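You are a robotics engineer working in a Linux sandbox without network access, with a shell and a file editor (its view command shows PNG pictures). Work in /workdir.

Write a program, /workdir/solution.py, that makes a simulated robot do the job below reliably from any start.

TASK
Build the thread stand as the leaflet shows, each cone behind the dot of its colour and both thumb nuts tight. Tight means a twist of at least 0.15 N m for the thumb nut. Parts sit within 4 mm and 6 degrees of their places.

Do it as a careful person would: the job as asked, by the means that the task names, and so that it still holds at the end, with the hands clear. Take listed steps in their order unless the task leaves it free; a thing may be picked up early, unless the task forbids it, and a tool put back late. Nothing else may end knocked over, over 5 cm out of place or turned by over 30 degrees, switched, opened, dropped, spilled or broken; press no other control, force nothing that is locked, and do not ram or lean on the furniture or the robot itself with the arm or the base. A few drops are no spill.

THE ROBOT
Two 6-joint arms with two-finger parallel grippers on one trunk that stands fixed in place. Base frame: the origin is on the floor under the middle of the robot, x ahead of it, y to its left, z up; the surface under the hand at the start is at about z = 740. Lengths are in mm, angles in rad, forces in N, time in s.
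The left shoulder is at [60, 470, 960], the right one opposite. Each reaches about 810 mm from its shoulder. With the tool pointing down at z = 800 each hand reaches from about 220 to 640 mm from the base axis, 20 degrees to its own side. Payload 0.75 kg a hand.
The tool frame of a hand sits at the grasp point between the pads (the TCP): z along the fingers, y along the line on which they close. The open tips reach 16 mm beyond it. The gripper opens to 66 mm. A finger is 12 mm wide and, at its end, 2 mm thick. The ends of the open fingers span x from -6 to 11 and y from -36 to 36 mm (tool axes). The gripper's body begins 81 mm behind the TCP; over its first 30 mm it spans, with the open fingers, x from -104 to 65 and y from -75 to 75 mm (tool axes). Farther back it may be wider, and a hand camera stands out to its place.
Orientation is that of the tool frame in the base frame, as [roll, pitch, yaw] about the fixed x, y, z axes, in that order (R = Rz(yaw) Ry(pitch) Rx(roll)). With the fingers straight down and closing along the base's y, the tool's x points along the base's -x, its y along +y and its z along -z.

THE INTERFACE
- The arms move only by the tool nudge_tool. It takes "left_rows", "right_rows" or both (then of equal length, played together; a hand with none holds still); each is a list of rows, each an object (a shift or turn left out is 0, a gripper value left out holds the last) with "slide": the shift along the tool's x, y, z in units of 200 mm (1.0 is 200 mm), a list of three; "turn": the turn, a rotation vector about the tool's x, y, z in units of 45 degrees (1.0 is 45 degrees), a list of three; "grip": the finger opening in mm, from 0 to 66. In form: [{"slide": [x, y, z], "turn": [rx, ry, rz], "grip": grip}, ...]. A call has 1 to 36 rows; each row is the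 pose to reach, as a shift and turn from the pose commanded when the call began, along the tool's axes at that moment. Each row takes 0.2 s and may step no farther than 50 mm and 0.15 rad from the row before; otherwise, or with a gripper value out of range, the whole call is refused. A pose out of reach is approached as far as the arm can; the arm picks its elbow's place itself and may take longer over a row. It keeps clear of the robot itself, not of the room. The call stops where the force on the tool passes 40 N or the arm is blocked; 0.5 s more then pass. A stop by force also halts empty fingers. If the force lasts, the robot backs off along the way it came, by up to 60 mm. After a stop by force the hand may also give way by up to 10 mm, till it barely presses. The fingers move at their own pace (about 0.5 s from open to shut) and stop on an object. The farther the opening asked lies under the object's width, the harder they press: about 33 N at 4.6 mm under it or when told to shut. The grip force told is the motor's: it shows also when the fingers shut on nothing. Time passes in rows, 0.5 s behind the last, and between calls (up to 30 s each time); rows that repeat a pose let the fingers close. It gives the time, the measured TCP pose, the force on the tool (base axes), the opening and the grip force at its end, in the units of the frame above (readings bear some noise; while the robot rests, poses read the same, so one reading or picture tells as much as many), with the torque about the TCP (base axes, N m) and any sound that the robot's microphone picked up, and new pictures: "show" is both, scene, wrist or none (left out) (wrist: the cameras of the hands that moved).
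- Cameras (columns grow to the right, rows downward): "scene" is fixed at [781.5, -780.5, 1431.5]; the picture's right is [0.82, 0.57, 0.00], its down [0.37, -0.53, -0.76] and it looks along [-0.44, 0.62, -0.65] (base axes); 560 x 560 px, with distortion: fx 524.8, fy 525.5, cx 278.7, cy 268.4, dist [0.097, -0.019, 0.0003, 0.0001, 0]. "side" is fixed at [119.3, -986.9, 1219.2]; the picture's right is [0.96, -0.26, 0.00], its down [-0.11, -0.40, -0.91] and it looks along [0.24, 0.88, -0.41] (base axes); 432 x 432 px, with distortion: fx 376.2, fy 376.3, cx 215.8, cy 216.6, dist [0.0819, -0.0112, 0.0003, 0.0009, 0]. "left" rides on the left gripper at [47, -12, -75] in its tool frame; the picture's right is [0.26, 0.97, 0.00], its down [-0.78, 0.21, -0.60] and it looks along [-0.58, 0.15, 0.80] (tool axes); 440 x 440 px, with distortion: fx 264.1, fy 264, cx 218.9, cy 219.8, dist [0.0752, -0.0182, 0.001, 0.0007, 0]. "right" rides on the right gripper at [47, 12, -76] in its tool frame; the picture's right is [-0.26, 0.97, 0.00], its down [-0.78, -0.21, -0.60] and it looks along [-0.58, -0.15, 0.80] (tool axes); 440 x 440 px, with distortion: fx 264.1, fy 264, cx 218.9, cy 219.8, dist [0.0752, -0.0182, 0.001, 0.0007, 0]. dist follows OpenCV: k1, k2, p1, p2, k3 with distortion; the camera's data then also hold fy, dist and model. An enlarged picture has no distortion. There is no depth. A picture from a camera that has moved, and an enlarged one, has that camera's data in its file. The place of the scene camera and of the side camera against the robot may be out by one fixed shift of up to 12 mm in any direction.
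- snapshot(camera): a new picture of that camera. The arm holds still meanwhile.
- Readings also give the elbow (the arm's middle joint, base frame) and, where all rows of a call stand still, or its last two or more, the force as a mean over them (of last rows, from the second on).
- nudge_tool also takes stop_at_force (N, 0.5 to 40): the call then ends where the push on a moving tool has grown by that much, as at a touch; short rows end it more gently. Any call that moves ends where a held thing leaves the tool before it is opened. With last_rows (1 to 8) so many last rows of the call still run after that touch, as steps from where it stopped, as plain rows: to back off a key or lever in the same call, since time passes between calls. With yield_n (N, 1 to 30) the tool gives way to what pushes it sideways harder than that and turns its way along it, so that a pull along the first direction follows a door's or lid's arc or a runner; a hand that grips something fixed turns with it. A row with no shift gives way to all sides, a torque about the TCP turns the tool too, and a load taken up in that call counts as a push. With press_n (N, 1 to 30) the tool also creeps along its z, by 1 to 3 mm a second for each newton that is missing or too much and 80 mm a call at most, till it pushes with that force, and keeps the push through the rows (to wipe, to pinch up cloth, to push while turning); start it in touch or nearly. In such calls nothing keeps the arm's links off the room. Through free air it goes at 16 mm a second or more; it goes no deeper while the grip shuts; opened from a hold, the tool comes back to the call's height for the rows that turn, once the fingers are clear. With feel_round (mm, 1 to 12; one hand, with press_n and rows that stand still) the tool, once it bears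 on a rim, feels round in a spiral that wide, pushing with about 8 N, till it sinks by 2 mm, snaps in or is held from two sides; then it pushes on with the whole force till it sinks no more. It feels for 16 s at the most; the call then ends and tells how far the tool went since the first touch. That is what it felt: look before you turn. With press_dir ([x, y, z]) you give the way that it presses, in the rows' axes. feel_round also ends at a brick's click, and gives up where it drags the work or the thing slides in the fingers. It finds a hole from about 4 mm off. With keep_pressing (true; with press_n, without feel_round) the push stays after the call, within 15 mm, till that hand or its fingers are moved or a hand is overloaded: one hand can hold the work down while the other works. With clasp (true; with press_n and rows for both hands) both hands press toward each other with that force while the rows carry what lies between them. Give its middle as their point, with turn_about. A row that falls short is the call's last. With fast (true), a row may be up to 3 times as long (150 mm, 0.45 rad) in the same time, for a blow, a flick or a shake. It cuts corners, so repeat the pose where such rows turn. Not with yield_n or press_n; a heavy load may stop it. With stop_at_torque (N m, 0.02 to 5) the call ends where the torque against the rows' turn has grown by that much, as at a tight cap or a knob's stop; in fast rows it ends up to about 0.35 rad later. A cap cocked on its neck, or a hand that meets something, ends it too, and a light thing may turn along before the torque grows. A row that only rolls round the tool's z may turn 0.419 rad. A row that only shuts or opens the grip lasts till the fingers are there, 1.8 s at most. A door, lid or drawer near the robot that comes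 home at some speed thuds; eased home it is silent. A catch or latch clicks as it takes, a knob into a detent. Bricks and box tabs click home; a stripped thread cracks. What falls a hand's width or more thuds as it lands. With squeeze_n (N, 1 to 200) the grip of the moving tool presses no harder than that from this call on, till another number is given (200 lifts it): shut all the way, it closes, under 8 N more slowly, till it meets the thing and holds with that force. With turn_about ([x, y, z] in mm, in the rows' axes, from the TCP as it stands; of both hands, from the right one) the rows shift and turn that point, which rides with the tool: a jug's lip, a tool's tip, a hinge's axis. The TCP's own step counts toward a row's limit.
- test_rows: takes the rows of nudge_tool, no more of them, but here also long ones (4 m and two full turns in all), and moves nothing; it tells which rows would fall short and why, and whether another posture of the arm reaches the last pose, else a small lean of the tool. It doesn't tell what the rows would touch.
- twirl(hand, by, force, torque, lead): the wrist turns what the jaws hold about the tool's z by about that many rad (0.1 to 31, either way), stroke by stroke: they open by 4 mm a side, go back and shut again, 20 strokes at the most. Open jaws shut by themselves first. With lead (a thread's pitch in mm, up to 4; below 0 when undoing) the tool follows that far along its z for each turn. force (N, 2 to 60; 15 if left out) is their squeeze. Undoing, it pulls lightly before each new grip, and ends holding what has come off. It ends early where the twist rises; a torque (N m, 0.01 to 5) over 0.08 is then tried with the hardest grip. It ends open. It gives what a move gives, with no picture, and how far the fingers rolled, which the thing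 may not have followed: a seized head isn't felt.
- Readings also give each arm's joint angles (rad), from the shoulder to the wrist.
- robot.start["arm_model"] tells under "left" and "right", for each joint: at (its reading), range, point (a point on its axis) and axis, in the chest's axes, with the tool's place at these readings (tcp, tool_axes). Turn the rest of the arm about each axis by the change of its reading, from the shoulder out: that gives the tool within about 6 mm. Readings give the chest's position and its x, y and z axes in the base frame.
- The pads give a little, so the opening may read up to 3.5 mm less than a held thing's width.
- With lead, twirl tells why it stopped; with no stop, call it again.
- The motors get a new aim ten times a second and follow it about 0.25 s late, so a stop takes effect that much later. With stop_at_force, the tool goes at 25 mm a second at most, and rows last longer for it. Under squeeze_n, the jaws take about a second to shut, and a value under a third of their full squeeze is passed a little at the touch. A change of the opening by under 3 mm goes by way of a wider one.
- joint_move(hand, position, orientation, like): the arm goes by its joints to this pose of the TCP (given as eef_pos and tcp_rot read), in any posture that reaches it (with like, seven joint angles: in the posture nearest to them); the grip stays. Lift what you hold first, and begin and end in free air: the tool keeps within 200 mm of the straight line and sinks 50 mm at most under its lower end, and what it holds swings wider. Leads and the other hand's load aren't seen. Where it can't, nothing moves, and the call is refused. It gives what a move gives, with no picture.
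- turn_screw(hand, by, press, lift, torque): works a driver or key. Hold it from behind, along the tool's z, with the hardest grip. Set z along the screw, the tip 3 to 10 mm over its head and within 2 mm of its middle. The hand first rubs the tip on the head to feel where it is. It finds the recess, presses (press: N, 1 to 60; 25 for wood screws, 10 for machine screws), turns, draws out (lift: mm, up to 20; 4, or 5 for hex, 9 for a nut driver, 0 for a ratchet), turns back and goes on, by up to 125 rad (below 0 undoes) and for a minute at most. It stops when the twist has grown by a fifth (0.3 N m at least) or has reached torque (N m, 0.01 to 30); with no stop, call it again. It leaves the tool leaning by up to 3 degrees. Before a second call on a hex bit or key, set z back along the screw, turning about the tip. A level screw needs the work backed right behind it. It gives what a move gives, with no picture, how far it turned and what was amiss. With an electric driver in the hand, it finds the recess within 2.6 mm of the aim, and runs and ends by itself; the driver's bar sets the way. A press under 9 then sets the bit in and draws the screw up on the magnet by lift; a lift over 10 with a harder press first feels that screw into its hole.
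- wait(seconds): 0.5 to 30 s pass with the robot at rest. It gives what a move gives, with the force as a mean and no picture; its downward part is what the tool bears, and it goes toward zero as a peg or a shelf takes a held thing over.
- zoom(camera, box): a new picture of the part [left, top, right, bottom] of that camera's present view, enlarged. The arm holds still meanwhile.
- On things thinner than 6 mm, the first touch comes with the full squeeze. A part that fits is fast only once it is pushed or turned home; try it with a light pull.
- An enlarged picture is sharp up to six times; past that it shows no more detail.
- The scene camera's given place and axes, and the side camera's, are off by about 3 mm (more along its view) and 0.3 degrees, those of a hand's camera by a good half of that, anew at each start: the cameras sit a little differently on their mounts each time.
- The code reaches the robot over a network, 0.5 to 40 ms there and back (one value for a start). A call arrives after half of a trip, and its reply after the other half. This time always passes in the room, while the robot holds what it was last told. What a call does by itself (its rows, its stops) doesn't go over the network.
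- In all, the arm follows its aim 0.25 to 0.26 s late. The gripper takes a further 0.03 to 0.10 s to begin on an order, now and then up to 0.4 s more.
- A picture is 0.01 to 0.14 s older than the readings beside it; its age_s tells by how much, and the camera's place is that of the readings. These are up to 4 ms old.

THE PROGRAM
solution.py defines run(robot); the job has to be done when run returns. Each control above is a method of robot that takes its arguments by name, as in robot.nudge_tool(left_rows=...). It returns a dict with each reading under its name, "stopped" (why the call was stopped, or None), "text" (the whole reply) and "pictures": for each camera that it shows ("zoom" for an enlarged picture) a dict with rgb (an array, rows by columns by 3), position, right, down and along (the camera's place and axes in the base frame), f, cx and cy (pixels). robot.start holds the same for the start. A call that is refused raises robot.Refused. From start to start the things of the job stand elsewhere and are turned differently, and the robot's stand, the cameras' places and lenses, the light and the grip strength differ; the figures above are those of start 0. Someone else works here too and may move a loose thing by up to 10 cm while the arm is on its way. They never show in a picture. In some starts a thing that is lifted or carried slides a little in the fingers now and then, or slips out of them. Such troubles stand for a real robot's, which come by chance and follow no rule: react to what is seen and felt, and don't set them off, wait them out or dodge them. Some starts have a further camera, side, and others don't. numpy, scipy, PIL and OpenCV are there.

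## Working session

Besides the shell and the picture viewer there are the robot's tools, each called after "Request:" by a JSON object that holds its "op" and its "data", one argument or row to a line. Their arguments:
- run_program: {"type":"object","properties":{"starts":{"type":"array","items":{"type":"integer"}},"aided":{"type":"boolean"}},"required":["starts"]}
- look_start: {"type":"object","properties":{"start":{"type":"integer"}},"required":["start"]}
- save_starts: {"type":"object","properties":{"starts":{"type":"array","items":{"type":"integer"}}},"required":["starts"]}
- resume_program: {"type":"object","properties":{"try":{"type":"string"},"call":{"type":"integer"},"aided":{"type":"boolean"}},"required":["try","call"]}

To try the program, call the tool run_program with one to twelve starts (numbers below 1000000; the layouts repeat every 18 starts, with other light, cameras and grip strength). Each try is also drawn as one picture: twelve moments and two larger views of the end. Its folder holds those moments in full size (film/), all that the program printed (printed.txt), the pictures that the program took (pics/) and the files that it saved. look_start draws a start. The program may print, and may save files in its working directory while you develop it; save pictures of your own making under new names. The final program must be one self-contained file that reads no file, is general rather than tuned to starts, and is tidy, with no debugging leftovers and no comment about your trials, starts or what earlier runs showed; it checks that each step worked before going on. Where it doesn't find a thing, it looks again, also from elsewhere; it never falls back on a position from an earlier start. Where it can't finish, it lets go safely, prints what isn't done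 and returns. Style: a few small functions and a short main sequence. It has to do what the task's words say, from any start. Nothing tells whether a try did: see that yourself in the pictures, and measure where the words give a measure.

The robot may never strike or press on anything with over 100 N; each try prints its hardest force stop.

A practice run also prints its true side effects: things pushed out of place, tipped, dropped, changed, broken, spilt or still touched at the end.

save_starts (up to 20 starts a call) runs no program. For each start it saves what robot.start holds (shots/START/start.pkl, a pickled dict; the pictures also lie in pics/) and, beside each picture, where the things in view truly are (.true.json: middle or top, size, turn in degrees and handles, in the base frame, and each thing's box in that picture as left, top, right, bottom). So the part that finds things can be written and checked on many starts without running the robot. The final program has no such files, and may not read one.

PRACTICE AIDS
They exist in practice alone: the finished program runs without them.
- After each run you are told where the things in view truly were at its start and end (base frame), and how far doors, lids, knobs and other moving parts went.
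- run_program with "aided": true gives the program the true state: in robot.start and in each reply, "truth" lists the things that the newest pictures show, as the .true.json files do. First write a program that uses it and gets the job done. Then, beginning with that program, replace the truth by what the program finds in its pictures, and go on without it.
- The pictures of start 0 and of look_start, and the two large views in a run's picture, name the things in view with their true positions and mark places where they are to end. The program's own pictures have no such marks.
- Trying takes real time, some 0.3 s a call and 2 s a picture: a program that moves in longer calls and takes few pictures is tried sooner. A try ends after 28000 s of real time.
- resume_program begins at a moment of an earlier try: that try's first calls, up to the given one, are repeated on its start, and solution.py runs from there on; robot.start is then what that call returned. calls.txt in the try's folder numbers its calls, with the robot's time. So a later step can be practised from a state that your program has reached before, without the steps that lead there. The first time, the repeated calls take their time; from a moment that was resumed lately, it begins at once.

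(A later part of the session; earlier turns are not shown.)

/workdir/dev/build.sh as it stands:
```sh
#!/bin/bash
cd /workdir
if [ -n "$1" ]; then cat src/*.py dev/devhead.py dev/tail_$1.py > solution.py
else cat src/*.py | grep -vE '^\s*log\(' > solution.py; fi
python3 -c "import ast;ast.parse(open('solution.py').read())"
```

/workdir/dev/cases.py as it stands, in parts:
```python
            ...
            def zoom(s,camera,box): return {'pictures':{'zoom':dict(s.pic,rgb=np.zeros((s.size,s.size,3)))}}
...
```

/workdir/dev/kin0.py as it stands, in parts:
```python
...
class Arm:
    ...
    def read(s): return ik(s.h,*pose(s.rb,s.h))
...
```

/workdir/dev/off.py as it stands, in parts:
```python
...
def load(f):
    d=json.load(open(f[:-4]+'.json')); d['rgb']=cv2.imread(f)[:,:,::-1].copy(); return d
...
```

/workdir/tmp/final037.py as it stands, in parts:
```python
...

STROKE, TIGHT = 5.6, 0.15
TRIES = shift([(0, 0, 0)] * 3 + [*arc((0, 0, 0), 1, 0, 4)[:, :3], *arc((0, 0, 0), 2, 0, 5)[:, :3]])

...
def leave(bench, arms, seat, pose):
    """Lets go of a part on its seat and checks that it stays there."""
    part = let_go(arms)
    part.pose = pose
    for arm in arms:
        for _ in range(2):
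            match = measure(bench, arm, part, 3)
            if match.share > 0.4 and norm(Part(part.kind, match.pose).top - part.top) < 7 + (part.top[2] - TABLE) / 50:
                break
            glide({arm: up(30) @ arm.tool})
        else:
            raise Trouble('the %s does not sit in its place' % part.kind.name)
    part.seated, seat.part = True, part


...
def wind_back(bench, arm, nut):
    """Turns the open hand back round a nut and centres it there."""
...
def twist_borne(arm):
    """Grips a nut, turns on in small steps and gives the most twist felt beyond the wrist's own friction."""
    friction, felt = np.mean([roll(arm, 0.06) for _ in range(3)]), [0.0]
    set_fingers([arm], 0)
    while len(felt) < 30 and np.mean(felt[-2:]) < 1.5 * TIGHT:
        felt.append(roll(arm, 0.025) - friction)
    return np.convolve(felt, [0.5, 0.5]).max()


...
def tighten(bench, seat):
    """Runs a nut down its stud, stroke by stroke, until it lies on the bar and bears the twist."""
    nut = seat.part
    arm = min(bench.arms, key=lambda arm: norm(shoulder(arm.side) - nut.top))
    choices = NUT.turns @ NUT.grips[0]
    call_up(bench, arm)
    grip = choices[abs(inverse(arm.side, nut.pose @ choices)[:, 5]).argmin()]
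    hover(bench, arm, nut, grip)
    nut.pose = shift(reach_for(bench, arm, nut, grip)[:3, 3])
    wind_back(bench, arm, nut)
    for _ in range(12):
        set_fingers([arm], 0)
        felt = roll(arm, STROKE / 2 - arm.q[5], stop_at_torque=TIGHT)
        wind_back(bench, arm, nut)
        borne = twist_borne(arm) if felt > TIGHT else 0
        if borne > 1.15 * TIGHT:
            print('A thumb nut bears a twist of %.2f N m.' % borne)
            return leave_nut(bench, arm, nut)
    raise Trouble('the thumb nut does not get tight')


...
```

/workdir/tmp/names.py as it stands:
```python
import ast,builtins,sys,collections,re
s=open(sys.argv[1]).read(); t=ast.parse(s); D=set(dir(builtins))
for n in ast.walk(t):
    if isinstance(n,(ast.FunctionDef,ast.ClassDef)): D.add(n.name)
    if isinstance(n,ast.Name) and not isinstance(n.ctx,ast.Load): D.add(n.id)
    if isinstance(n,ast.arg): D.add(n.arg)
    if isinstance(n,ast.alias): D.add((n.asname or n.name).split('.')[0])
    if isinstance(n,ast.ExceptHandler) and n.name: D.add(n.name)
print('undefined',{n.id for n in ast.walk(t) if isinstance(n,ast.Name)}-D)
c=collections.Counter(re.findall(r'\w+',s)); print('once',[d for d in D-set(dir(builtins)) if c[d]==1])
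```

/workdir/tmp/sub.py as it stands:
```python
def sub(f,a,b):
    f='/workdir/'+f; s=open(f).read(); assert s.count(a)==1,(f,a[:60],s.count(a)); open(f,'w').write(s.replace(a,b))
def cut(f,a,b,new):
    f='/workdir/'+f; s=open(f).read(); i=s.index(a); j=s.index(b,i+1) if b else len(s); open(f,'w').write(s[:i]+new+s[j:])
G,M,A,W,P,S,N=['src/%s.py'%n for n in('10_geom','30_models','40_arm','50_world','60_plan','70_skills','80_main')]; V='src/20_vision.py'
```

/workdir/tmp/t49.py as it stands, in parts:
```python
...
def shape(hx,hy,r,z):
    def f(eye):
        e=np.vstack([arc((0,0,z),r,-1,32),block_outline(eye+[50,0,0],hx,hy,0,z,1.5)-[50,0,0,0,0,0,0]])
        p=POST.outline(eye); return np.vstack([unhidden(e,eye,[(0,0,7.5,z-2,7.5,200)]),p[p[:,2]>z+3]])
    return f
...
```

```bash
cd /workdir && python3 - <<'EOF'
import glob,cv2,numpy as np,json
fs=sorted(glob.glob('/workdir/runs/037_start235/pics/*zoom.png'),key=lambda f:int(f.split('/')[-1].split('_')[0]))[-2:]
print(fs)
ims=[cv2.resize(cv2.imread(f),(600,600)) for f in fs]
cv2.imwrite('/workdir/tmp/v235.png',np.clip(np.hstack(ims)*1.6,0,255).astype(np.uint8))
for f in fs: print(open(f[:-3]+'json').read()[:400])
EOF
```

```text
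['/workdir/runs/037_start235/pics/989_zoom.png', '/workdir/runs/037_start235/pics/1025_zoom.png']
{"position": [475.7, -82.4, 1066.6], "right": [0.2121, -0.9772, 0.0102], "down": [-0.7783, -0.1626, 0.6065], "along": [-0.591, -0.1366, -0.795], "f": 949.1, "cx": 232.2, "cy": 377.2, "age_s": 0.033}
{"position": [466.8, -123.0, 1055.2], "right": [-0.6403, -0.7677, 0.0277], "down": [-0.6037, 0.5252, 0.5997], "along": [-0.4749, 0.3672, -0.7997], "f": 866.8, "cx": 232.7, "cy": 327.7, "age_s": 0.042}
```

View /workdir/tmp/v235.png

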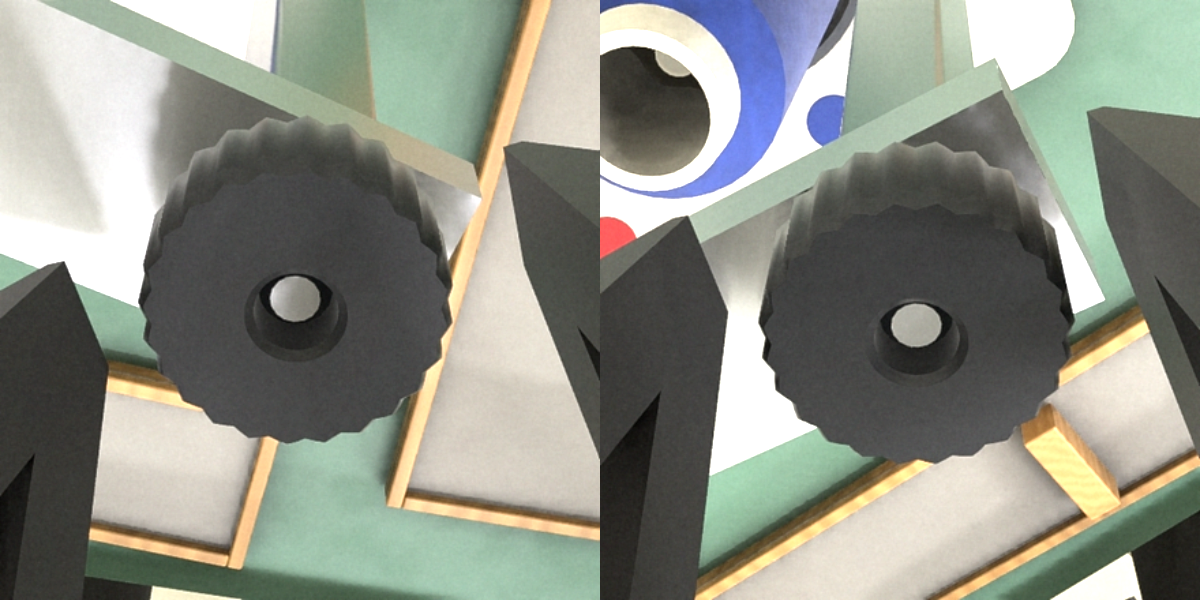

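```bash
cd /workdir && python3 - <<'EOF'
import cv2,numpy as np,json
from scipy.ndimage import map_coordinates,gaussian_filter
out=[]
for n,c,edge in ((989,(296,317),[(150,0),(475,163)]),(1025,(320,341),[(100,209),(395,60)])):
    f=f'runs/037_start235/pics/{n}_zoom'; im=cv2.imread(f+'.png').astype(float); j=json.load(open(f+'.json')); s=im.shape[0]/600
    R=np.array([j['right'],j['down'],j['along']])
    def back(p,h):
        d=np.array([(p[0]*s-j['cx'])/j['f'],(p[1]*s-j['cy'])/j['f'],1])@R; return d*(-h/d[2])
    h=88 if n==989 else 80
    C=back(c,h); e=back(edge[1],h)-back(edge[0],h); a=np.arctan2(e[1],e[0])
    g=np.linspace(-16,16,600); X,Y=np.meshgrid(g,g)
    P=C+X[...,None]*[np.cos(a),np.sin(a),0]+Y[...,None]*[np.sin(a),-np.cos(a),0]
    q=P@R.T; u=j['f']*q[...,0]/q[...,2]+j['cx']; v=j['f']*q[...,1]/q[...,2]+j['cy']
    r=cv2.remap(im.astype(np.float32),u.astype(np.float32),v.astype(np.float32),cv2.INTER_CUBIC)
    G=gaussian_filter(r.mean(2),1.5); mid=np.radians(70 if n==989 else 115)
    th=mid+np.radians(np.arange(-60,60,0.25)); rr=np.arange(190,260,0.25)
    S=map_coordinates(G,[299.5+np.outer(np.sin(th),rr),299.5+np.outer(np.cos(th),rr)],order=1)
    rad=rr[(S>S[:,:20].mean(1,keepdims=True)+12).argmax(1)]
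    rad0=rad-np.polyval(np.polyfit(th,rad,3),th)
    amp={k:(rad0*np.exp(1j*k*th)).mean() for k in range(18,32)}; k=max(amp,key=lambda k:abs(amp[k]))
    print(n,'bar',np.degrees(a).round(1),'k',k,'phase deg',np.degrees(np.angle(amp[24])/24).round(2),abs(amp[24]).round(2))
EOF
```

```text
989 bar -104.6 k 24 phase deg -6.8 2.37
1025 bar -103.0 k 24 phase deg 6.39 3.46
```

```bash
cd /workdir && cat > tmp/t100.py <<'EOF'
import glob,cv2,numpy as np,sys
rows=[]
for run in sys.argv[1:]:
    calls=[l.split() for l in open(f'runs/{run}/calls.txt') if l[0].isdigit()]
    fs=sorted(glob.glob(f'runs/{run}/pics/*zoom.png'),key=lambda f:int(f.split('/')[-1].split('_')[0]))
    z=[c for c in calls if c[3]=='zoom']
    for i,c in enumerate(calls[5:-20],5):
        if c[3]=='joint_move' and calls[i+1][3]=='joint_move':
            k=sum(int(x[0])<int(c[0]) for x in z); print(run,c[:2],len(z),len(fs))
            ims=[cv2.resize(cv2.imread(f),(200,200)) for f in fs[k-6:k]]
            for im,x in zip(ims,z[k-6:k]): cv2.putText(im,run[-3:]+' '+x[1],(4,14),0,0.45,(0,255,255),1)
            rows.append(np.hstack(ims))
cv2.imwrite('tmp/v.png',np.vstack(rows))
EOF
python3 tmp/t100.py 037_start230 037_start233 037_start236 037_start237
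```

```text
037_start230 ['160', '134.9'] 390 390
037_start233 ['403', '407.2'] 460 460
037_start233 ['535', '498.9'] 460 460
037_start236 ['393', '384.2'] 457 457
037_start236 ['501', '451.4'] 457 457
037_start237 ['186', '158.9'] 379 379
```

View /workdir/tmp/v.png

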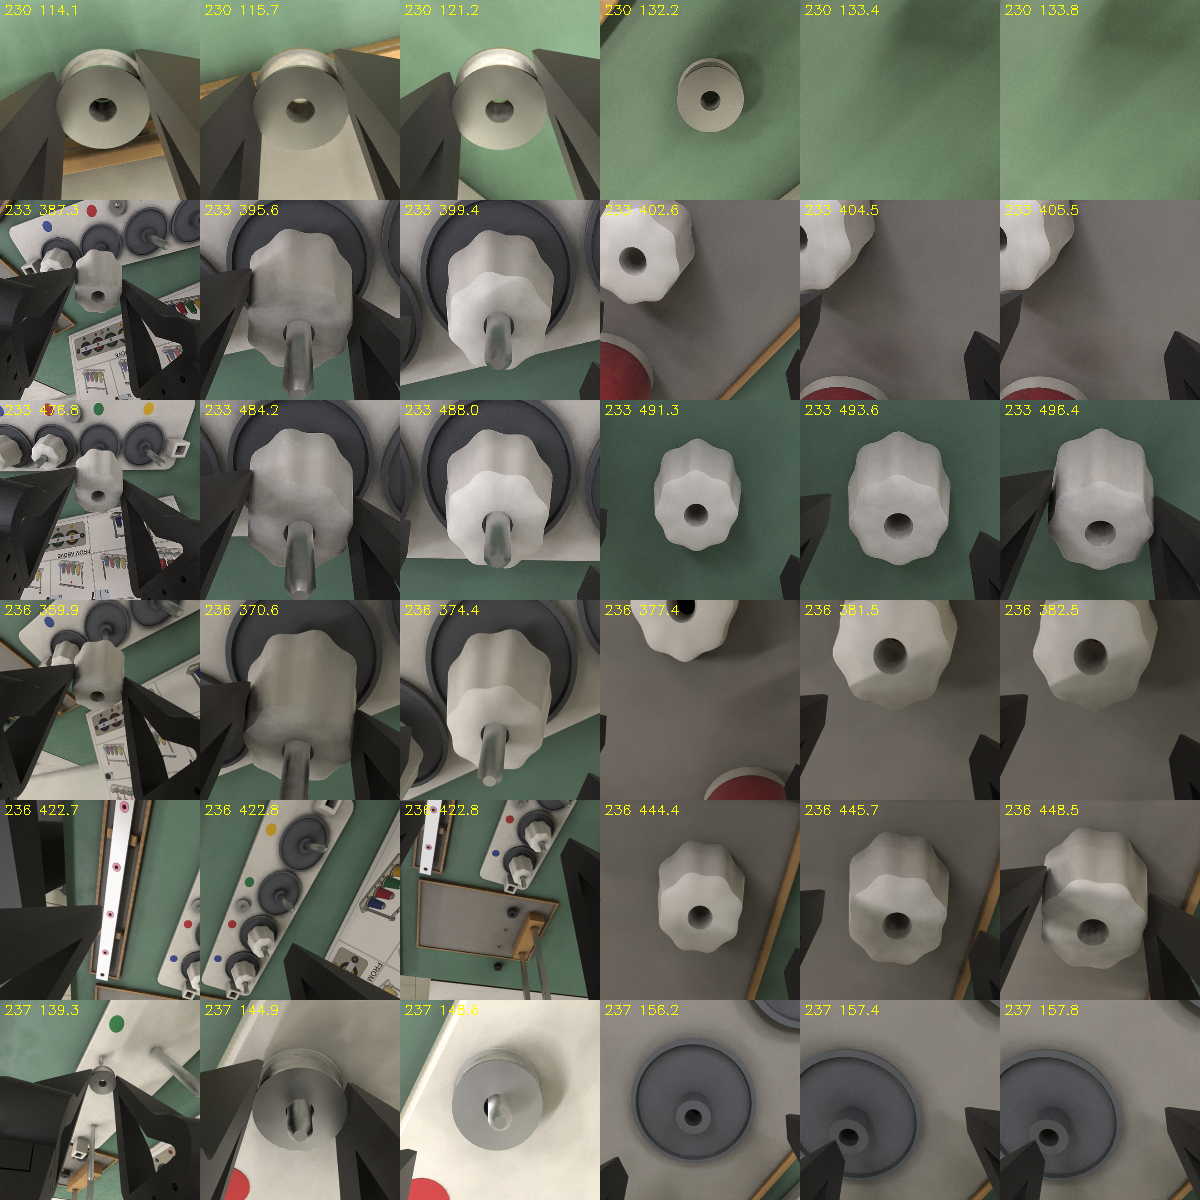

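```bash
cd /workdir && cat > tmp/e100.py <<'EOF'
import sys; sys.path.insert(0,'/workdir/tmp')
from sub import *
sub(S,"STROKE, TIGHT = 5.6, 0.15\n","STROKE = 5.6\nTIGHT, ENOUGH, AMPLE = 0.15, 0.172, 0.225       # twists in N m: as asked, and with a small and a large margin\n")
sub(S,"np.mean(felt[-2:]) < 1.5 * TIGHT:","np.mean(felt[-2:]) < AMPLE:")
sub(S,'''        if borne > 1.15 * TIGHT:
''','''        for _ in range(2):
            if ENOUGH < borne < AMPLE:
                wind_back(bench, arm, nut)
                borne = max(borne, twist_borne(arm))
        if borne > ENOUGH:
''')
EOF
python3 tmp/e100.py && dev/build.sh && python3 tmp/names.py solution.py; awk 'length>120' solution.py; grep -c "log" solution.py; diff tmp/final037.py solution.py; cp solution.py tmp/final038.py
```

```text
undefined set()
once ['run', '__post_init__']
0
1669c1669,1670
< STROKE, TIGHT = 5.6, 0.15
---
> STROKE = 5.6
> TIGHT, ENOUGH, AMPLE = 0.15, 0.172, 0.225       # twists in N m: as asked, and with a small and a large margin
1852c1853
<     while len(felt) < 30 and np.mean(felt[-2:]) < 1.5 * TIGHT:
---
>     while len(felt) < 30 and np.mean(felt[-2:]) < AMPLE:
1888c1889,1893
<         if borne > 1.15 * TIGHT:
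---
>         for _ in range(2):
>             if ENOUGH < borne < AMPLE:
>                 wind_back(bench, arm, nut)
>                 borne = max(borne, twist_borne(arm))
>         if borne > ENOUGH:
```

Request:
{"op": "run_program", "data": {
  "starts": [235,239,240,241,242,243,245,249,253,254,256,262]
}}

```text
start 235: the program ran to its end; ended at 1059 s after 1023 calls; force stops 0; side effects: none; picture: runs/038_start235/film.png
truly, at the start (base frame, mm): thread stand base middle [450.0, 66.0, 790.0], turned -103.0 degrees; cone dish middle [394.0, -446.0, 749.0], turned -61.0 degrees; cone holder middle [308.0, 316.0, 766.0], turned -101.0 degrees; yellow overlock cone middle [532.0, 462.0, 802.0], turned -19.0 degrees; cone dish middle [302.0, -213.0, 755.0], turned -90.0 degrees; cone holder middle [317.0, 424.0, 766.0], turned 102.0 degrees; green overlock cone middle [528.0, 333.0, 802.0], turned -90.0 degrees; cone dish middle [399.0, -323.0, 755.0], turned -90.0 degrees; cone holder middle [647.0, 412.0, 760.0], turned 136.0 degrees; red overlock cone middle [440.0, 443.0, 802.0], turned -90.0 degrees; cone dish middle [737.0, -328.0, 749.0], turned -102.0 degrees; cone holder middle [642.0, 333.0, 760.0], turned -110.0 degrees; blue overlock cone middle [440.0, 333.0, 802.0], turned -90.0 degrees; thread guide bar middle [257.0, 64.0, 764.0], turned -93.0 degrees; square post middle [528.0, -218.0, 856.0], turned -90.0 degrees; square post middle [528.0, -318.0, 856.0], turned -90.0 degrees
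truly, at the end (base frame, mm): thread stand base middle [451.0, 66.0, 790.0], turned -103.0 degrees; cone dish middle [437.0, -44.0, 765.0], turned -21.0 degrees; cone holder middle [438.0, -44.0, 794.0], turned 175.0 degrees; yellow overlock cone middle [487.0, 169.0, 815.0], turned -65.0 degrees; cone dish middle [486.0, 169.0, 765.0], turned -40.0 degrees; cone holder middle [470.0, 98.0, 794.0], turned 70.0 degrees; green overlock cone middle [469.0, 99.0, 815.0], turned -121.0 degrees; cone dish middle [470.0, 98.0, 765.0], turned -37.0 degrees; cone holder middle [486.0, 170.0, 794.0], turned 100.0 degrees; red overlock cone middle [455.0, 26.0, 815.0], turned -130.0 degrees; cone dish middle [453.0, 27.0, 765.0], turned -33.0 degrees; cone holder middle [454.0, 27.0, 794.0], turned -168.0 degrees; blue overlock cone middle [439.0, -44.0, 815.0], turned -132.0 degrees; thread guide bar middle [462.0, 64.0, 960.0], turned -103.0 degrees; square post middle [497.0, 219.0, 866.0], turned -15.0 degrees; square post middle [426.0, -93.0, 866.0], turned -16.0 degrees
Trying again, as the holder has been moved.
A thumb nut bears a twist of 0.25 N m.
A thumb nut bears a twist of 0.23 N m.
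The thread stand is built.

start 239: the program ran to its end; ended at 1098 s after 1027 calls; force stops 0; side effects: none; picture: runs/038_start239/film.png
truly, at the start (base frame, mm): thread stand base middle [462.0, 57.0, 790.0], turned -87.0 degrees; cone dish middle [302.0, -323.0, 755.0], turned -90.0 degrees; cone holder middle [362.0, 543.0, 760.0], turned 80.0 degrees; yellow overlock cone middle [528.0, 443.0, 802.0], turned -90.0 degrees; cone dish middle [369.0, -447.0, 749.0], turned 75.0 degrees; cone holder middle [288.0, 443.0, 766.0], turned -90.0 degrees; green overlock cone middle [528.0, 333.0, 802.0], turned -90.0 degrees; cone dish middle [702.0, -265.0, 749.0], turned 26.0 degrees; cone holder middle [329.0, 336.0, 766.0], turned -84.0 degrees; red overlock cone middle [440.0, 443.0, 802.0], turned -90.0 degrees; cone dish middle [470.0, -337.0, 755.0], turned 2.0 degrees; cone holder middle [360.0, 443.0, 766.0], turned -90.0 degrees; blue overlock cone middle [440.0, 333.0, 802.0], turned -90.0 degrees; thread guide bar middle [278.0, 49.0, 764.0], turned -97.0 degrees; square post middle [528.0, -218.0, 856.0], turned -90.0 degrees; square post middle [528.0, -318.0, 856.0], turned -90.0 degrees
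truly, at the end (base frame, mm): thread stand base middle [454.0, 54.0, 790.0], turned -90.0 degrees; cone dish middle [465.0, 18.0, 765.0], turned 138.0 degrees; cone holder middle [466.0, 163.0, 794.0], turned 42.0 degrees; yellow overlock cone middle [467.0, 162.0, 815.0], turned -135.0 degrees; cone dish middle [466.0, -56.0, 765.0], turned -12.0 degrees; cone holder middle [465.0, 90.0, 794.0], turned -126.0 degrees; green overlock cone middle [466.0, 90.0, 815.0], turned -117.0 degrees; cone dish middle [465.0, 163.0, 765.0], turned 103.0 degrees; cone holder middle [465.0, -56.0, 794.0], turned 93.0 degrees; red overlock cone middle [464.0, 18.0, 815.0], turned 1.0 degrees; cone dish middle [465.0, 90.0, 765.0], turned -73.0 degrees; cone holder middle [464.0, 18.0, 794.0], turned -128.0 degrees; blue overlock cone middle [464.0, -55.0, 815.0], turned 30.0 degrees; thread guide bar middle [466.0, 54.0, 960.0], turned -90.0 degrees; square post middle [466.0, 214.0, 866.0], turned 87.0 degrees; square post middle [465.0, -106.0, 866.0], turned -3.0 degrees
Trying again, as the dish is not where it was.
A thumb nut bears a twist of 0.29 N m.
A thumb nut bears a twist of 0.31 N m.
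The thread stand is built.

start 240: the program ran to its end; ended at 1009 s after 916 calls; force stops 0; side effects: none; picture: runs/038_start240/film.png
truly, at the start (base frame, mm): thread stand base middle [459.0, 60.0, 790.0], turned -90.0 degrees; cone dish middle [302.0, -323.0, 755.0], turned -90.0 degrees; cone holder middle [289.0, 341.0, 766.0], turned -87.0 degrees; yellow overlock cone middle [524.0, 463.0, 802.0], turned -87.0 degrees; cone dish middle [302.0, -213.0, 755.0], turned -90.0 degrees; cone holder middle [376.0, 549.0, 760.0], turned -149.0 degrees; green overlock cone middle [529.0, 353.0, 802.0], turned -87.0 degrees; cone dish middle [450.0, -305.0, 755.0], turned -121.0 degrees; cone holder middle [316.0, 413.0, 766.0], turned -81.0 degrees; red overlock cone middle [441.0, 433.0, 802.0], turned -164.0 degrees; cone dish middle [399.0, -213.0, 755.0], turned -90.0 degrees; cone holder middle [651.0, 348.0, 760.0], turned -175.0 degrees; blue overlock cone middle [441.0, 348.0, 802.0], turned -87.0 degrees; thread guide bar middle [250.0, 79.0, 764.0], turned -88.0 degrees; square post middle [528.0, -218.0, 856.0], turned -90.0 degrees; square post middle [528.0, -318.0, 856.0], turned -90.0 degrees
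truly, at the end (base frame, mm): thread stand base middle [454.0, 59.0, 790.0], turned -92.0 degrees; cone dish middle [461.0, -51.0, 765.0], turned 165.0 degrees; cone holder middle [461.0, -51.0, 794.0], turned 170.0 degrees; yellow overlock cone middle [468.0, 167.0, 815.0], turned -119.0 degrees; cone dish middle [466.0, 94.0, 765.0], turned -63.0 degrees; cone holder middle [468.0, 168.0, 794.0], turned 140.0 degrees; green overlock cone middle [466.0, 94.0, 815.0], turned -115.0 degrees; cone dish middle [464.0, 22.0, 765.0], turned 47.0 degrees; cone holder middle [465.0, 94.0, 794.0], turned -114.0 degrees; red overlock cone middle [464.0, 22.0, 815.0], turned 149.0 degrees; cone dish middle [469.0, 168.0, 765.0], turned -31.0 degrees; cone holder middle [463.0, 22.0, 794.0], turned 156.0 degrees; blue overlock cone middle [462.0, -49.0, 815.0], turned 26.0 degrees; thread guide bar middle [465.0, 58.0, 960.0], turned -92.0 degrees; square post middle [470.0, 218.0, 866.0], turned -4.0 degrees; square post middle [459.0, -102.0, 866.0], turned -94.0 degrees
A thumb nut bears a twist of 0.32 N m.
A thumb nut bears a twist of 0.25 N m.
The thread stand is built.

start 241: the program ran to its end; ended at 1115 s after 1036 calls; force stops 0; side effects: none; picture: runs/038_start241/film.png
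truly, at the start (base frame, mm): thread stand base middle [449.0, 119.0, 790.0], turned -91.0 degrees; cone dish middle [302.0, -273.0, 755.0], turned -90.0 degrees; cone holder middle [288.0, 388.0, 766.0], turned -92.0 degrees; yellow overlock cone middle [531.0, 491.0, 802.0], turned -91.0 degrees; cone dish middle [711.0, -213.0, 749.0], turned -8.0 degrees; cone holder middle [291.0, 498.0, 766.0], turned -91.0 degrees; green overlock cone middle [528.0, 381.0, 802.0], turned -91.0 degrees; cone dish middle [346.0, -425.0, 749.0], turned -94.0 degrees; cone holder middle [360.0, 386.0, 766.0], turned -91.0 degrees; red overlock cone middle [443.0, 494.0, 802.0], turned -91.0 degrees; cone dish middle [399.0, -163.0, 755.0], turned -90.0 degrees; cone holder middle [463.0, 578.0, 760.0], turned 43.0 degrees; blue overlock cone middle [440.0, 384.0, 802.0], turned -91.0 degrees; thread guide bar middle [284.0, 98.0, 764.0], turned -89.0 degrees; square post middle [528.0, -168.0, 856.0], turned -90.0 degrees; square post middle [528.0, -268.0, 856.0], turned -90.0 degrees
truly, at the end (base frame, mm): thread stand base middle [429.0, 95.0, 790.0], turned -96.0 degrees; cone dish middle [444.0, 130.0, 765.0], turned -110.0 degrees; cone holder middle [437.0, 58.0, 794.0], turned -118.0 degrees; yellow overlock cone middle [453.0, 202.0, 815.0], turned -128.0 degrees; cone dish middle [437.0, 58.0, 765.0], turned -1.0 degrees; cone holder middle [444.0, 131.0, 794.0], turned -137.0 degrees; green overlock cone middle [444.0, 130.0, 815.0], turned -110.0 degrees; cone dish middle [429.0, -14.0, 765.0], turned 65.0 degrees; cone holder middle [429.0, -14.0, 794.0], turned -134.0 degrees; red overlock cone middle [438.0, 57.0, 815.0], turned -144.0 degrees; cone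 dish middle [452.0, 203.0, 765.0], turned -95.0 degrees; cone holder middle [452.0, 203.0, 794.0], turned 82.0 degrees; blue overlock cone middle [430.0, -15.0, 815.0], turned 7.0 degrees; thread guide bar middle [440.0, 93.0, 960.0], turned -96.0 degrees; square post middle [457.0, 253.0, 866.0], turned -8.0 degrees; square post middle [424.0, -65.0, 866.0], turned -9.0 degrees
A thumb nut bears a twist of 0.23 N m.
A thumb nut bears a twist of 0.31 N m.
The thread stand is built.

start 242: the program ran to its end; ended at 1042 s after 905 calls; force stops 0; side effects: none; picture: runs/038_start242/film.png
truly, at the start (base frame, mm): thread stand base middle [470.0, 2.0, 790.0], turned -95.0 degrees; cone dish middle [352.0, -373.0, 755.0], turned -90.0 degrees; cone holder middle [345.0, 283.0, 766.0], turned -89.0 degrees; yellow overlock cone middle [584.0, 396.0, 802.0], turned -89.0 degrees; cone dish middle [454.0, -254.0, 755.0], turned -62.0 degrees; cone holder middle [695.0, 263.0, 760.0], turned -77.0 degrees; green overlock cone middle [585.0, 286.0, 802.0], turned -89.0 degrees; cone dish middle [783.0, -420.0, 749.0], turned 156.0 degrees; cone holder middle [417.0, 283.0, 766.0], turned -89.0 degrees; red overlock cone middle [479.0, 417.0, 802.0], turned 65.0 degrees; cone dish middle [470.0, -357.0, 755.0], turned 109.0 degrees; cone holder middle [394.0, 424.0, 766.0], turned -46.0 degrees; blue overlock cone middle [497.0, 285.0, 802.0], turned -89.0 degrees; thread guide bar middle [324.0, -1.0, 764.0], turned -84.0 degrees; square post middle [578.0, -268.0, 856.0], turned -90.0 degrees; square post middle [578.0, -368.0, 856.0], turned -90.0 degrees
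truly, at the end (base frame, mm): thread stand base middle [470.0, 2.0, 790.0], turned -95.0 degrees; cone dish middle [478.0, -35.0, 765.0], turned -70.0 degrees; cone holder middle [477.0, -35.0, 794.0], turned 107.0 degrees; yellow overlock cone middle [492.0, 109.0, 815.0], turned -112.0 degrees; cone dish middle [492.0, 109.0, 765.0], turned -38.0 degrees; cone holder middle [484.0, 37.0, 794.0], turned -73.0 degrees; green overlock cone middle [483.0, 38.0, 815.0], turned 103.0 degrees; cone dish middle [470.0, -109.0, 765.0], turned -91.0 degrees; cone holder middle [471.0, -108.0, 794.0], turned -118.0 degrees; red overlock cone middle [476.0, -34.0, 815.0], turned 175.0 degrees; cone dish middle [484.0, 38.0, 765.0], turned -138.0 degrees; cone holder middle [492.0, 109.0, 794.0], turned -103.0 degrees; blue overlock cone middle [472.0, -108.0, 815.0], turned 131.0 degrees; thread guide bar middle [481.0, 1.0, 960.0], turned -95.0 degrees; square post middle [496.0, 160.0, 866.0], turned -8.0 degrees; square post middle [465.0, -159.0, 866.0], turned -98.0 degrees
A thumb nut bears a twist of 0.28 N m.
A thumb nut bears a twist of 0.23 N m.
The thread stand is built.

start 243: the program ran to its end; ended at 903 s after 832 calls; force stops 0; side effects: none; picture: runs/038_start243/film.png
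truly, at the start (base frame, mm): thread stand base middle [375.0, 3.0, 790.0], turned 99.0 degrees; cone dish middle [316.0, -381.0, 755.0], turned -42.0 degrees; cone holder middle [238.0, 283.0, 766.0], turned -90.0 degrees; yellow overlock cone middle [478.0, 393.0, 802.0], turned -90.0 degrees; cone dish middle [252.0, -263.0, 755.0], turned -90.0 degrees; cone holder middle [316.0, 395.0, 766.0], turned -177.0 degrees; green overlock cone middle [478.0, 283.0, 802.0], turned -90.0 degrees; cone dish middle [609.0, -438.0, 749.0], turned 112.0 degrees; cone holder middle [400.0, 486.0, 760.0], turned -112.0 degrees; red overlock cone middle [390.0, 393.0, 802.0], turned -90.0 degrees; cone dish middle [349.0, -263.0, 755.0], turned -90.0 degrees; cone holder middle [576.0, 364.0, 760.0], turned -175.0 degrees; blue overlock cone middle [390.0, 283.0, 802.0], turned -90.0 degrees; thread guide bar middle [229.0, 20.0, 764.0], turned -87.0 degrees; square post middle [478.0, -268.0, 856.0], turned -90.0 degrees; square post middle [478.0, -368.0, 856.0], turned -90.0 degrees
truly, at the end (base frame, mm): thread stand base middle [375.0, 3.0, 790.0], turned 99.0 degrees; cone dish middle [371.0, -35.0, 765.0], turned -48.0 degrees; cone holder middle [382.0, -106.0, 794.0], turned 47.0 degrees; yellow overlock cone middle [382.0, -105.0, 815.0], turned 24.0 degrees; cone dish middle [358.0, 37.0, 765.0], turned 57.0 degrees; cone holder middle [371.0, -35.0, 794.0], turned 138.0 degrees; green overlock cone middle [371.0, -36.0, 815.0], turned -111.0 degrees; cone dish middle [382.0, -107.0, 765.0], turned 166.0 degrees; cone holder middle [346.0, 109.0, 794.0], turned 152.0 degrees; red overlock cone middle [357.0, 38.0, 815.0], turned -122.0 degrees; cone dish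 middle [347.0, 109.0, 765.0], turned 148.0 degrees; cone holder middle [358.0, 37.0, 794.0], turned 155.0 degrees; blue overlock cone middle [346.0, 108.0, 815.0], turned -112.0 degrees; thread guide bar middle [365.0, 3.0, 960.0], turned -81.0 degrees; square post middle [338.0, 159.0, 866.0], turned -83.0 degrees; square post middle [391.0, -157.0, 866.0], turned -83.0 degrees
A thumb nut bears a twist of 0.25 N m.
A thumb nut bears a twist of 0.24 N m.
The thread stand is built.

start 245: the program ran to its end; ended at 941 s after 861 calls; force stops 0; side effects: none; picture: runs/038_start245/film.png
truly, at the start (base frame, mm): thread stand base middle [388.0, 56.0, 790.0], turned -95.0 degrees; cone dish middle [345.0, -314.0, 755.0], turned 33.0 degrees; cone holder middle [245.0, 340.0, 766.0], turned -91.0 degrees; yellow overlock cone middle [486.0, 448.0, 802.0], turned -91.0 degrees; cone dish middle [252.0, -213.0, 755.0], turned -90.0 degrees; cone holder middle [246.0, 450.0, 766.0], turned -91.0 degrees; green overlock cone middle [485.0, 338.0, 802.0], turned -91.0 degrees; cone dish middle [589.0, -248.0, 749.0], turned 113.0 degrees; cone holder middle [317.0, 340.0, 766.0], turned -91.0 degrees; red overlock cone middle [398.0, 449.0, 802.0], turned -91.0 degrees; cone dish middle [349.0, -213.0, 755.0], turned -90.0 degrees; cone holder middle [436.0, 545.0, 760.0], turned -119.0 degrees; blue overlock cone middle [397.0, 339.0, 802.0], turned -91.0 degrees; thread guide bar middle [255.0, 56.0, 764.0], turned -95.0 degrees; square post middle [478.0, -218.0, 856.0], turned -90.0 degrees; square post middle [478.0, -318.0, 856.0], turned -90.0 degrees
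truly, at the end (base frame, mm): thread stand base middle [388.0, 56.0, 790.0], turned -95.0 degrees; cone dish middle [391.0, -53.0, 765.0], turned 41.0 degrees; cone holder middle [396.0, 19.0, 794.0], turned -101.0 degrees; yellow overlock cone middle [408.0, 165.0, 815.0], turned -123.0 degrees; cone dish middle [402.0, 93.0, 765.0], turned -152.0 degrees; cone holder middle [402.0, 92.0, 794.0], turned -132.0 degrees; green overlock cone middle [404.0, 91.0, 815.0], turned -123.0 degrees; cone dish middle [396.0, 19.0, 765.0], turned 169.0 degrees; cone holder middle [391.0, -54.0, 794.0], turned 123.0 degrees; red overlock cone middle [397.0, 20.0, 815.0], turned -140.0 degrees; cone dish middle [408.0, 165.0, 765.0], turned -110.0 degrees; cone holder middle [408.0, 165.0, 794.0], turned 168.0 degrees; blue overlock cone middle [391.0, -53.0, 815.0], turned 20.0 degrees; thread guide bar middle [399.0, 56.0, 960.0], turned -95.0 degrees; square post middle [412.0, 215.0, 866.0], turned -6.0 degrees; square post middle [386.0, -104.0, 866.0], turned -7.0 degrees
A thumb nut bears a twist of 0.26 N m.
A thumb nut bears a twist of 0.25 N m.
The thread stand is built.

start 249: the program ran to its end; ended at 993 s after 949 calls; force stops 0; side effects: none; picture: runs/038_start249/film.png
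truly, at the start (base frame, mm): thread stand base middle [408.0, 108.0, 790.0], turned 84.0 degrees; cone dish middle [423.0, -426.0, 749.0], turned 15.0 degrees; cone holder middle [240.0, 379.0, 766.0], turned -90.0 degrees; yellow overlock cone middle [480.0, 487.0, 802.0], turned -90.0 degrees; cone dish middle [308.0, -260.0, 755.0], turned 95.0 degrees; cone holder middle [240.0, 489.0, 766.0], turned -90.0 degrees; green overlock cone middle [478.0, 396.0, 802.0], turned 132.0 degrees; cone dish middle [627.0, -207.0, 749.0], turned -72.0 degrees; cone holder middle [312.0, 378.0, 766.0], turned -90.0 degrees; red overlock cone middle [392.0, 488.0, 802.0], turned -90.0 degrees; cone dish middle [353.0, -142.0, 755.0], turned 21.0 degrees; cone holder middle [312.0, 488.0, 766.0], turned -90.0 degrees; blue overlock cone middle [392.0, 378.0, 802.0], turned -90.0 degrees; thread guide bar middle [235.0, 109.0, 764.0], turned -97.0 degrees; square post middle [478.0, -168.0, 856.0], turned -90.0 degrees; square post middle [478.0, -268.0, 856.0], turned -90.0 degrees
truly, at the end (base frame, mm): thread stand base middle [408.0, 108.0, 790.0], turned 84.0 degrees; cone dish middle [386.0, 0.0, 765.0], turned 66.0 degrees; cone holder middle [394.0, 73.0, 794.0], turned -119.0 degrees; yellow overlock cone middle [387.0, 1.0, 815.0], turned -140.0 degrees; cone dish middle [401.0, 145.0, 765.0], turned 116.0 degrees; cone holder middle [408.0, 219.0, 794.0], turned -134.0 degrees; green overlock cone middle [394.0, 73.0, 815.0], turned 98.0 degrees; cone dish middle [393.0, 73.0, 765.0], turned -77.0 degrees; cone holder middle [386.0, 0.0, 794.0], turned -102.0 degrees; red overlock cone middle [401.0, 145.0, 815.0], turned -138.0 degrees; cone dish middle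 [408.0, 218.0, 765.0], turned -104.0 degrees; cone holder middle [401.0, 146.0, 794.0], turned -148.0 degrees; blue overlock cone middle [408.0, 219.0, 815.0], turned -108.0 degrees; thread guide bar middle [397.0, 110.0, 960.0], turned -96.0 degrees; square post middle [413.0, 269.0, 866.0], turned -9.0 degrees; square post middle [381.0, -50.0, 866.0], turned -9.0 degrees
Trying again, as the holder is not where it was.
A thumb nut bears a twist of 0.28 N m.
A thumb nut bears a twist of 0.25 N m.
The thread stand is built.

start 253: the program ran to its end; ended at 1140 s after 1079 calls; force stops 0; side effects: none; picture: runs/038_start253/film.png
truly, at the start (base frame, mm): thread stand base middle [450.0, 66.0, 790.0], turned -103.0 degrees; cone dish middle [394.0, -446.0, 749.0], turned -61.0 degrees; cone holder middle [308.0, 316.0, 766.0], turned -101.0 degrees; yellow overlock cone middle [532.0, 462.0, 802.0], turned -19.0 degrees; cone dish middle [302.0, -213.0, 755.0], turned -90.0 degrees; cone holder middle [317.0, 424.0, 766.0], turned 102.0 degrees; green overlock cone middle [528.0, 333.0, 802.0], turned -90.0 degrees; cone dish middle [399.0, -323.0, 755.0], turned -90.0 degrees; cone holder middle [647.0, 412.0, 760.0], turned 136.0 degrees; red overlock cone middle [440.0, 443.0, 802.0], turned -90.0 degrees; cone dish middle [737.0, -328.0, 749.0], turned -102.0 degrees; cone holder middle [642.0, 333.0, 760.0], turned -110.0 degrees; blue overlock cone middle [440.0, 333.0, 802.0], turned -90.0 degrees; thread guide bar middle [257.0, 64.0, 764.0], turned -93.0 degrees; square post middle [528.0, -218.0, 856.0], turned -90.0 degrees; square post middle [528.0, -318.0, 856.0], turned -90.0 degrees
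truly, at the end (base frame, mm): thread stand base middle [449.0, 64.0, 790.0], turned -103.0 degrees; cone dish middle [435.0, -44.0, 765.0], turned -19.0 degrees; cone holder middle [434.0, -44.0, 794.0], turned 86.0 degrees; yellow overlock cone middle [484.0, 168.0, 815.0], turned -57.0 degrees; cone dish middle [485.0, 168.0, 765.0], turned -48.0 degrees; cone holder middle [468.0, 97.0, 794.0], turned 66.0 degrees; green overlock cone middle [469.0, 97.0, 815.0], turned -121.0 degrees; cone dish middle [468.0, 97.0, 765.0], turned -39.0 degrees; cone holder middle [485.0, 168.0, 794.0], turned 115.0 degrees; red overlock cone middle [453.0, 25.0, 815.0], turned -131.0 degrees; cone dish middle [451.0, 26.0, 765.0], turned -44.0 degrees; cone holder middle [452.0, 26.0, 794.0], turned -158.0 degrees; blue overlock cone middle [435.0, -44.0, 815.0], turned -120.0 degrees; thread guide bar middle [460.0, 61.0, 960.0], turned -103.0 degrees; square post middle [496.0, 218.0, 866.0], turned -16.0 degrees; square post middle [423.0, -94.0, 866.0], turned -16.0 degrees
Trying again, as the cone is not where it was.
A thumb nut bears a twist of 0.24 N m.
A thumb nut bears a twist of 0.23 N m.
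The thread stand is built.

start 254: the program ran to its end; ended at 1021 s after 932 calls; force stops 0; side effects: none; picture: runs/038_start254/film.png
truly, at the start (base frame, mm): thread stand base middle [452.0, 58.0, 790.0], turned -96.0 degrees; cone dish middle [308.0, -458.0, 749.0], turned 45.0 degrees; cone holder middle [288.0, 333.0, 766.0], turned -90.0 degrees; yellow overlock cone middle [528.0, 443.0, 802.0], turned -90.0 degrees; cone dish middle [641.0, -380.0, 749.0], turned -147.0 degrees; cone holder middle [444.0, 548.0, 760.0], turned 133.0 degrees; green overlock cone middle [528.0, 333.0, 802.0], turned -90.0 degrees; cone dish middle [425.0, -317.0, 755.0], turned 111.0 degrees; cone holder middle [638.0, 348.0, 760.0], turned -1.0 degrees; red overlock cone middle [440.0, 443.0, 802.0], turned -90.0 degrees; cone dish middle [323.0, -241.0, 755.0], turned 87.0 degrees; cone holder middle [360.0, 443.0, 766.0], turned -90.0 degrees; blue overlock cone middle [440.0, 333.0, 802.0], turned -90.0 degrees; thread guide bar middle [278.0, 52.0, 764.0], turned -93.0 degrees; square post middle [528.0, -218.0, 856.0], turned -90.0 degrees; square post middle [528.0, -318.0, 856.0], turned -90.0 degrees
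truly, at the end (base frame, mm): thread stand base middle [452.0, 58.0, 790.0], turned -96.0 degrees; cone dish middle [451.0, -52.0, 765.0], turned 101.0 degrees; cone holder middle [450.0, -51.0, 794.0], turned -61.0 degrees; yellow overlock cone middle [475.0, 166.0, 815.0], turned -122.0 degrees; cone dish middle [459.0, 20.0, 765.0], turned -98.0 degrees; cone holder middle [475.0, 165.0, 794.0], turned 91.0 degrees; green overlock cone middle [467.0, 92.0, 815.0], turned -124.0 degrees; cone dish middle [466.0, 93.0, 765.0], turned 151.0 degrees; cone holder middle [459.0, 20.0, 794.0], turned -28.0 degrees; red overlock cone middle [460.0, 19.0, 815.0], turned -141.0 degrees; cone dish middle [475.0, 165.0, 765.0], turned 125.0 degrees; cone holder middle [467.0, 93.0, 794.0], turned -89.0 degrees; blue overlock cone middle [451.0, -50.0, 815.0], turned 74.0 degrees; thread guide bar middle [464.0, 57.0, 960.0], turned -96.0 degrees; square post middle [481.0, 216.0, 866.0], turned -9.0 degrees; square post middle [445.0, -102.0, 866.0], turned -99.0 degrees
A thumb nut bears a twist of 0.23 N m.
A thumb nut bears a twist of 0.25 N m.
The thread stand is built.

start 256: the program ran to its end; ended at 1106 s after 1043 calls; force stops 0; side effects: none; picture: runs/038_start256/film.png
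truly, at the start (base frame, mm): thread stand base middle [438.0, 74.0, 790.0], turned -90.0 degrees; cone dish middle [302.0, -323.0, 755.0], turned -90.0 degrees; cone holder middle [498.0, 592.0, 760.0], turned 162.0 degrees; yellow overlock cone middle [528.0, 443.0, 802.0], turned -90.0 degrees; cone dish middle [302.0, -213.0, 755.0], turned -90.0 degrees; cone holder middle [394.0, 535.0, 760.0], turned 91.0 degrees; green overlock cone middle [528.0, 333.0, 802.0], turned -90.0 degrees; cone dish middle [399.0, -323.0, 755.0], turned -90.0 degrees; cone holder middle [311.0, 304.0, 766.0], turned -45.0 degrees; red overlock cone middle [440.0, 443.0, 802.0], turned -90.0 degrees; cone dish middle [624.0, -320.0, 749.0], turned -51.0 degrees; cone holder middle [652.0, 398.0, 760.0], turned -144.0 degrees; blue overlock cone middle [437.0, 304.0, 802.0], turned 167.0 degrees; thread guide bar middle [298.0, 64.0, 764.0], turned -96.0 degrees; square post middle [528.0, -218.0, 856.0], turned -90.0 degrees; square post middle [528.0, -318.0, 856.0], turned -90.0 degrees
truly, at the end (base frame, mm): thread stand base middle [438.0, 74.0, 790.0], turned -90.0 degrees; cone dish middle [449.0, 37.0, 765.0], turned 137.0 degrees; cone holder middle [449.0, 184.0, 794.0], turned 157.0 degrees; yellow overlock cone middle [448.0, 185.0, 815.0], turned -124.0 degrees; cone dish middle [450.0, 183.0, 765.0], turned -145.0 degrees; cone holder middle [449.0, 111.0, 794.0], turned -3.0 degrees; green overlock cone middle [448.0, 112.0, 815.0], turned -120.0 degrees; cone dish middle [449.0, 110.0, 765.0], turned -148.0 degrees; cone holder middle [450.0, -35.0, 794.0], turned 102.0 degrees; red overlock cone middle [451.0, 37.0, 815.0], turned -135.0 degrees; cone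 dish middle [449.0, -35.0, 765.0], turned -84.0 degrees; cone holder middle [450.0, 38.0, 794.0], turned 168.0 degrees; blue overlock cone middle [450.0, -36.0, 815.0], turned 136.0 degrees; thread guide bar middle [450.0, 74.0, 960.0], turned -90.0 degrees; square post middle [449.0, 235.0, 866.0], turned -3.0 degrees; square post middle [449.0, -86.0, 866.0], turned -93.0 degrees
Trying again, as the dish is not where it was.
A thumb nut bears a twist of 0.24 N m.
A thumb nut bears a twist of 0.25 N m.
The thread stand is built.

start 262: the program ran to its end; ended at 987 s after 895 calls; force stops 0; side effects: none; picture: runs/038_start262/film.png
truly, at the start (base frame, mm): thread stand base middle [459.0, 110.0, 790.0], turned -90.0 degrees; cone dish middle [302.0, -273.0, 755.0], turned -90.0 degrees; cone holder middle [327.0, 356.0, 766.0], turned 142.0 degrees; yellow overlock cone middle [521.0, 486.0, 802.0], turned -89.0 degrees; cone dish middle [424.0, -412.0, 749.0], turned -39.0 degrees; cone holder middle [281.0, 483.0, 766.0], turned -89.0 degrees; green overlock cone middle [530.0, 361.0, 802.0], turned -156.0 degrees; cone dish middle [399.0, -273.0, 755.0], turned -90.0 degrees; cone holder middle [430.0, 602.0, 760.0], turned 145.0 degrees; red overlock cone middle [433.0, 485.0, 802.0], turned -89.0 degrees; cone dish middle [400.0, -139.0, 755.0], turned -74.0 degrees; cone holder middle [360.0, 448.0, 766.0], turned 41.0 degrees; blue overlock cone middle [435.0, 375.0, 802.0], turned -89.0 degrees; thread guide bar middle [278.0, 107.0, 764.0], turned -94.0 degrees; square post middle [528.0, -168.0, 856.0], turned -90.0 degrees; square post middle [528.0, -268.0, 856.0], turned -90.0 degrees
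truly, at the end (base frame, mm): thread stand base middle [437.0, 90.0, 790.0], turned -96.0 degrees; cone dish middle [444.0, 53.0, 765.0], turned -129.0 degrees; cone holder middle [435.0, -19.0, 794.0], turned 121.0 degrees; yellow overlock cone middle [461.0, 198.0, 815.0], turned -118.0 degrees; cone dish middle [435.0, -19.0, 765.0], turned 9.0 degrees; cone holder middle [452.0, 125.0, 794.0], turned -134.0 degrees; green overlock cone middle [451.0, 125.0, 815.0], turned 170.0 degrees; cone dish middle [452.0, 125.0, 765.0], turned -100.0 degrees; cone holder middle [461.0, 198.0, 794.0], turned 92.0 degrees; red overlock cone middle [444.0, 53.0, 815.0], turned -142.0 degrees; cone dish middle [461.0, 197.0, 765.0], turned -119.0 degrees; cone holder middle [444.0, 52.0, 794.0], turned 1.0 degrees; blue overlock cone middle [435.0, -19.0, 815.0], turned 21.0 degrees; thread guide bar middle [449.0, 90.0, 960.0], turned -96.0 degrees; square post middle [466.0, 248.0, 866.0], turned -9.0 degrees; square post middle [430.0, -70.0, 866.0], turned -9.0 degrees
A thumb nut bears a twist of 0.25 N m.
A thumb nut bears a twist of 0.23 N m.
The thread stand is built.
```

```bash
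cd /workdir && cmp solution.py tmp/final038.py && cmp solution.py runs/038_start262/solution.py && echo same; python3 - <<'EOF'
import glob,cv2,numpy as np,json
A=[];B=[]
for r in sorted(glob.glob('runs/038_*')):
    im=cv2.imread(sorted(glob.glob(r+'/film/*.png'))[-1]); h=im.shape[0]
    a=cv2.resize(im[int(.1*h):int(.62*h),int(.28*h):int(.8*h)],(330,330),interpolation=cv2.INTER_CUBIC); cv2.putText(a,r[-3:],(4,16),0,.55,(0,255,255),1); A.append(a)
    fs=sorted(glob.glob(r+'/pics/*zoom.png'),key=lambda f:int(f.split('/')[-1].split('_')[0]))
    wide=[f for f in fs if json.load(open(f[:-3]+'json'))['f']<330]
    b=cv2.resize(cv2.imread(wide[-1]),(400,400)); cv2.putText(b,r[-3:],(4,16),0,.55,(0,255,255),1); B.append(b)
cv2.imwrite('tmp/vA.png',np.vstack([np.hstack(A[i:i+4]) for i in (0,4,8)]))
cv2.imwrite('tmp/vB.png',np.vstack([np.hstack(B[i:i+4]) for i in (0,4,8)]))
EOF
```

```text
same
```

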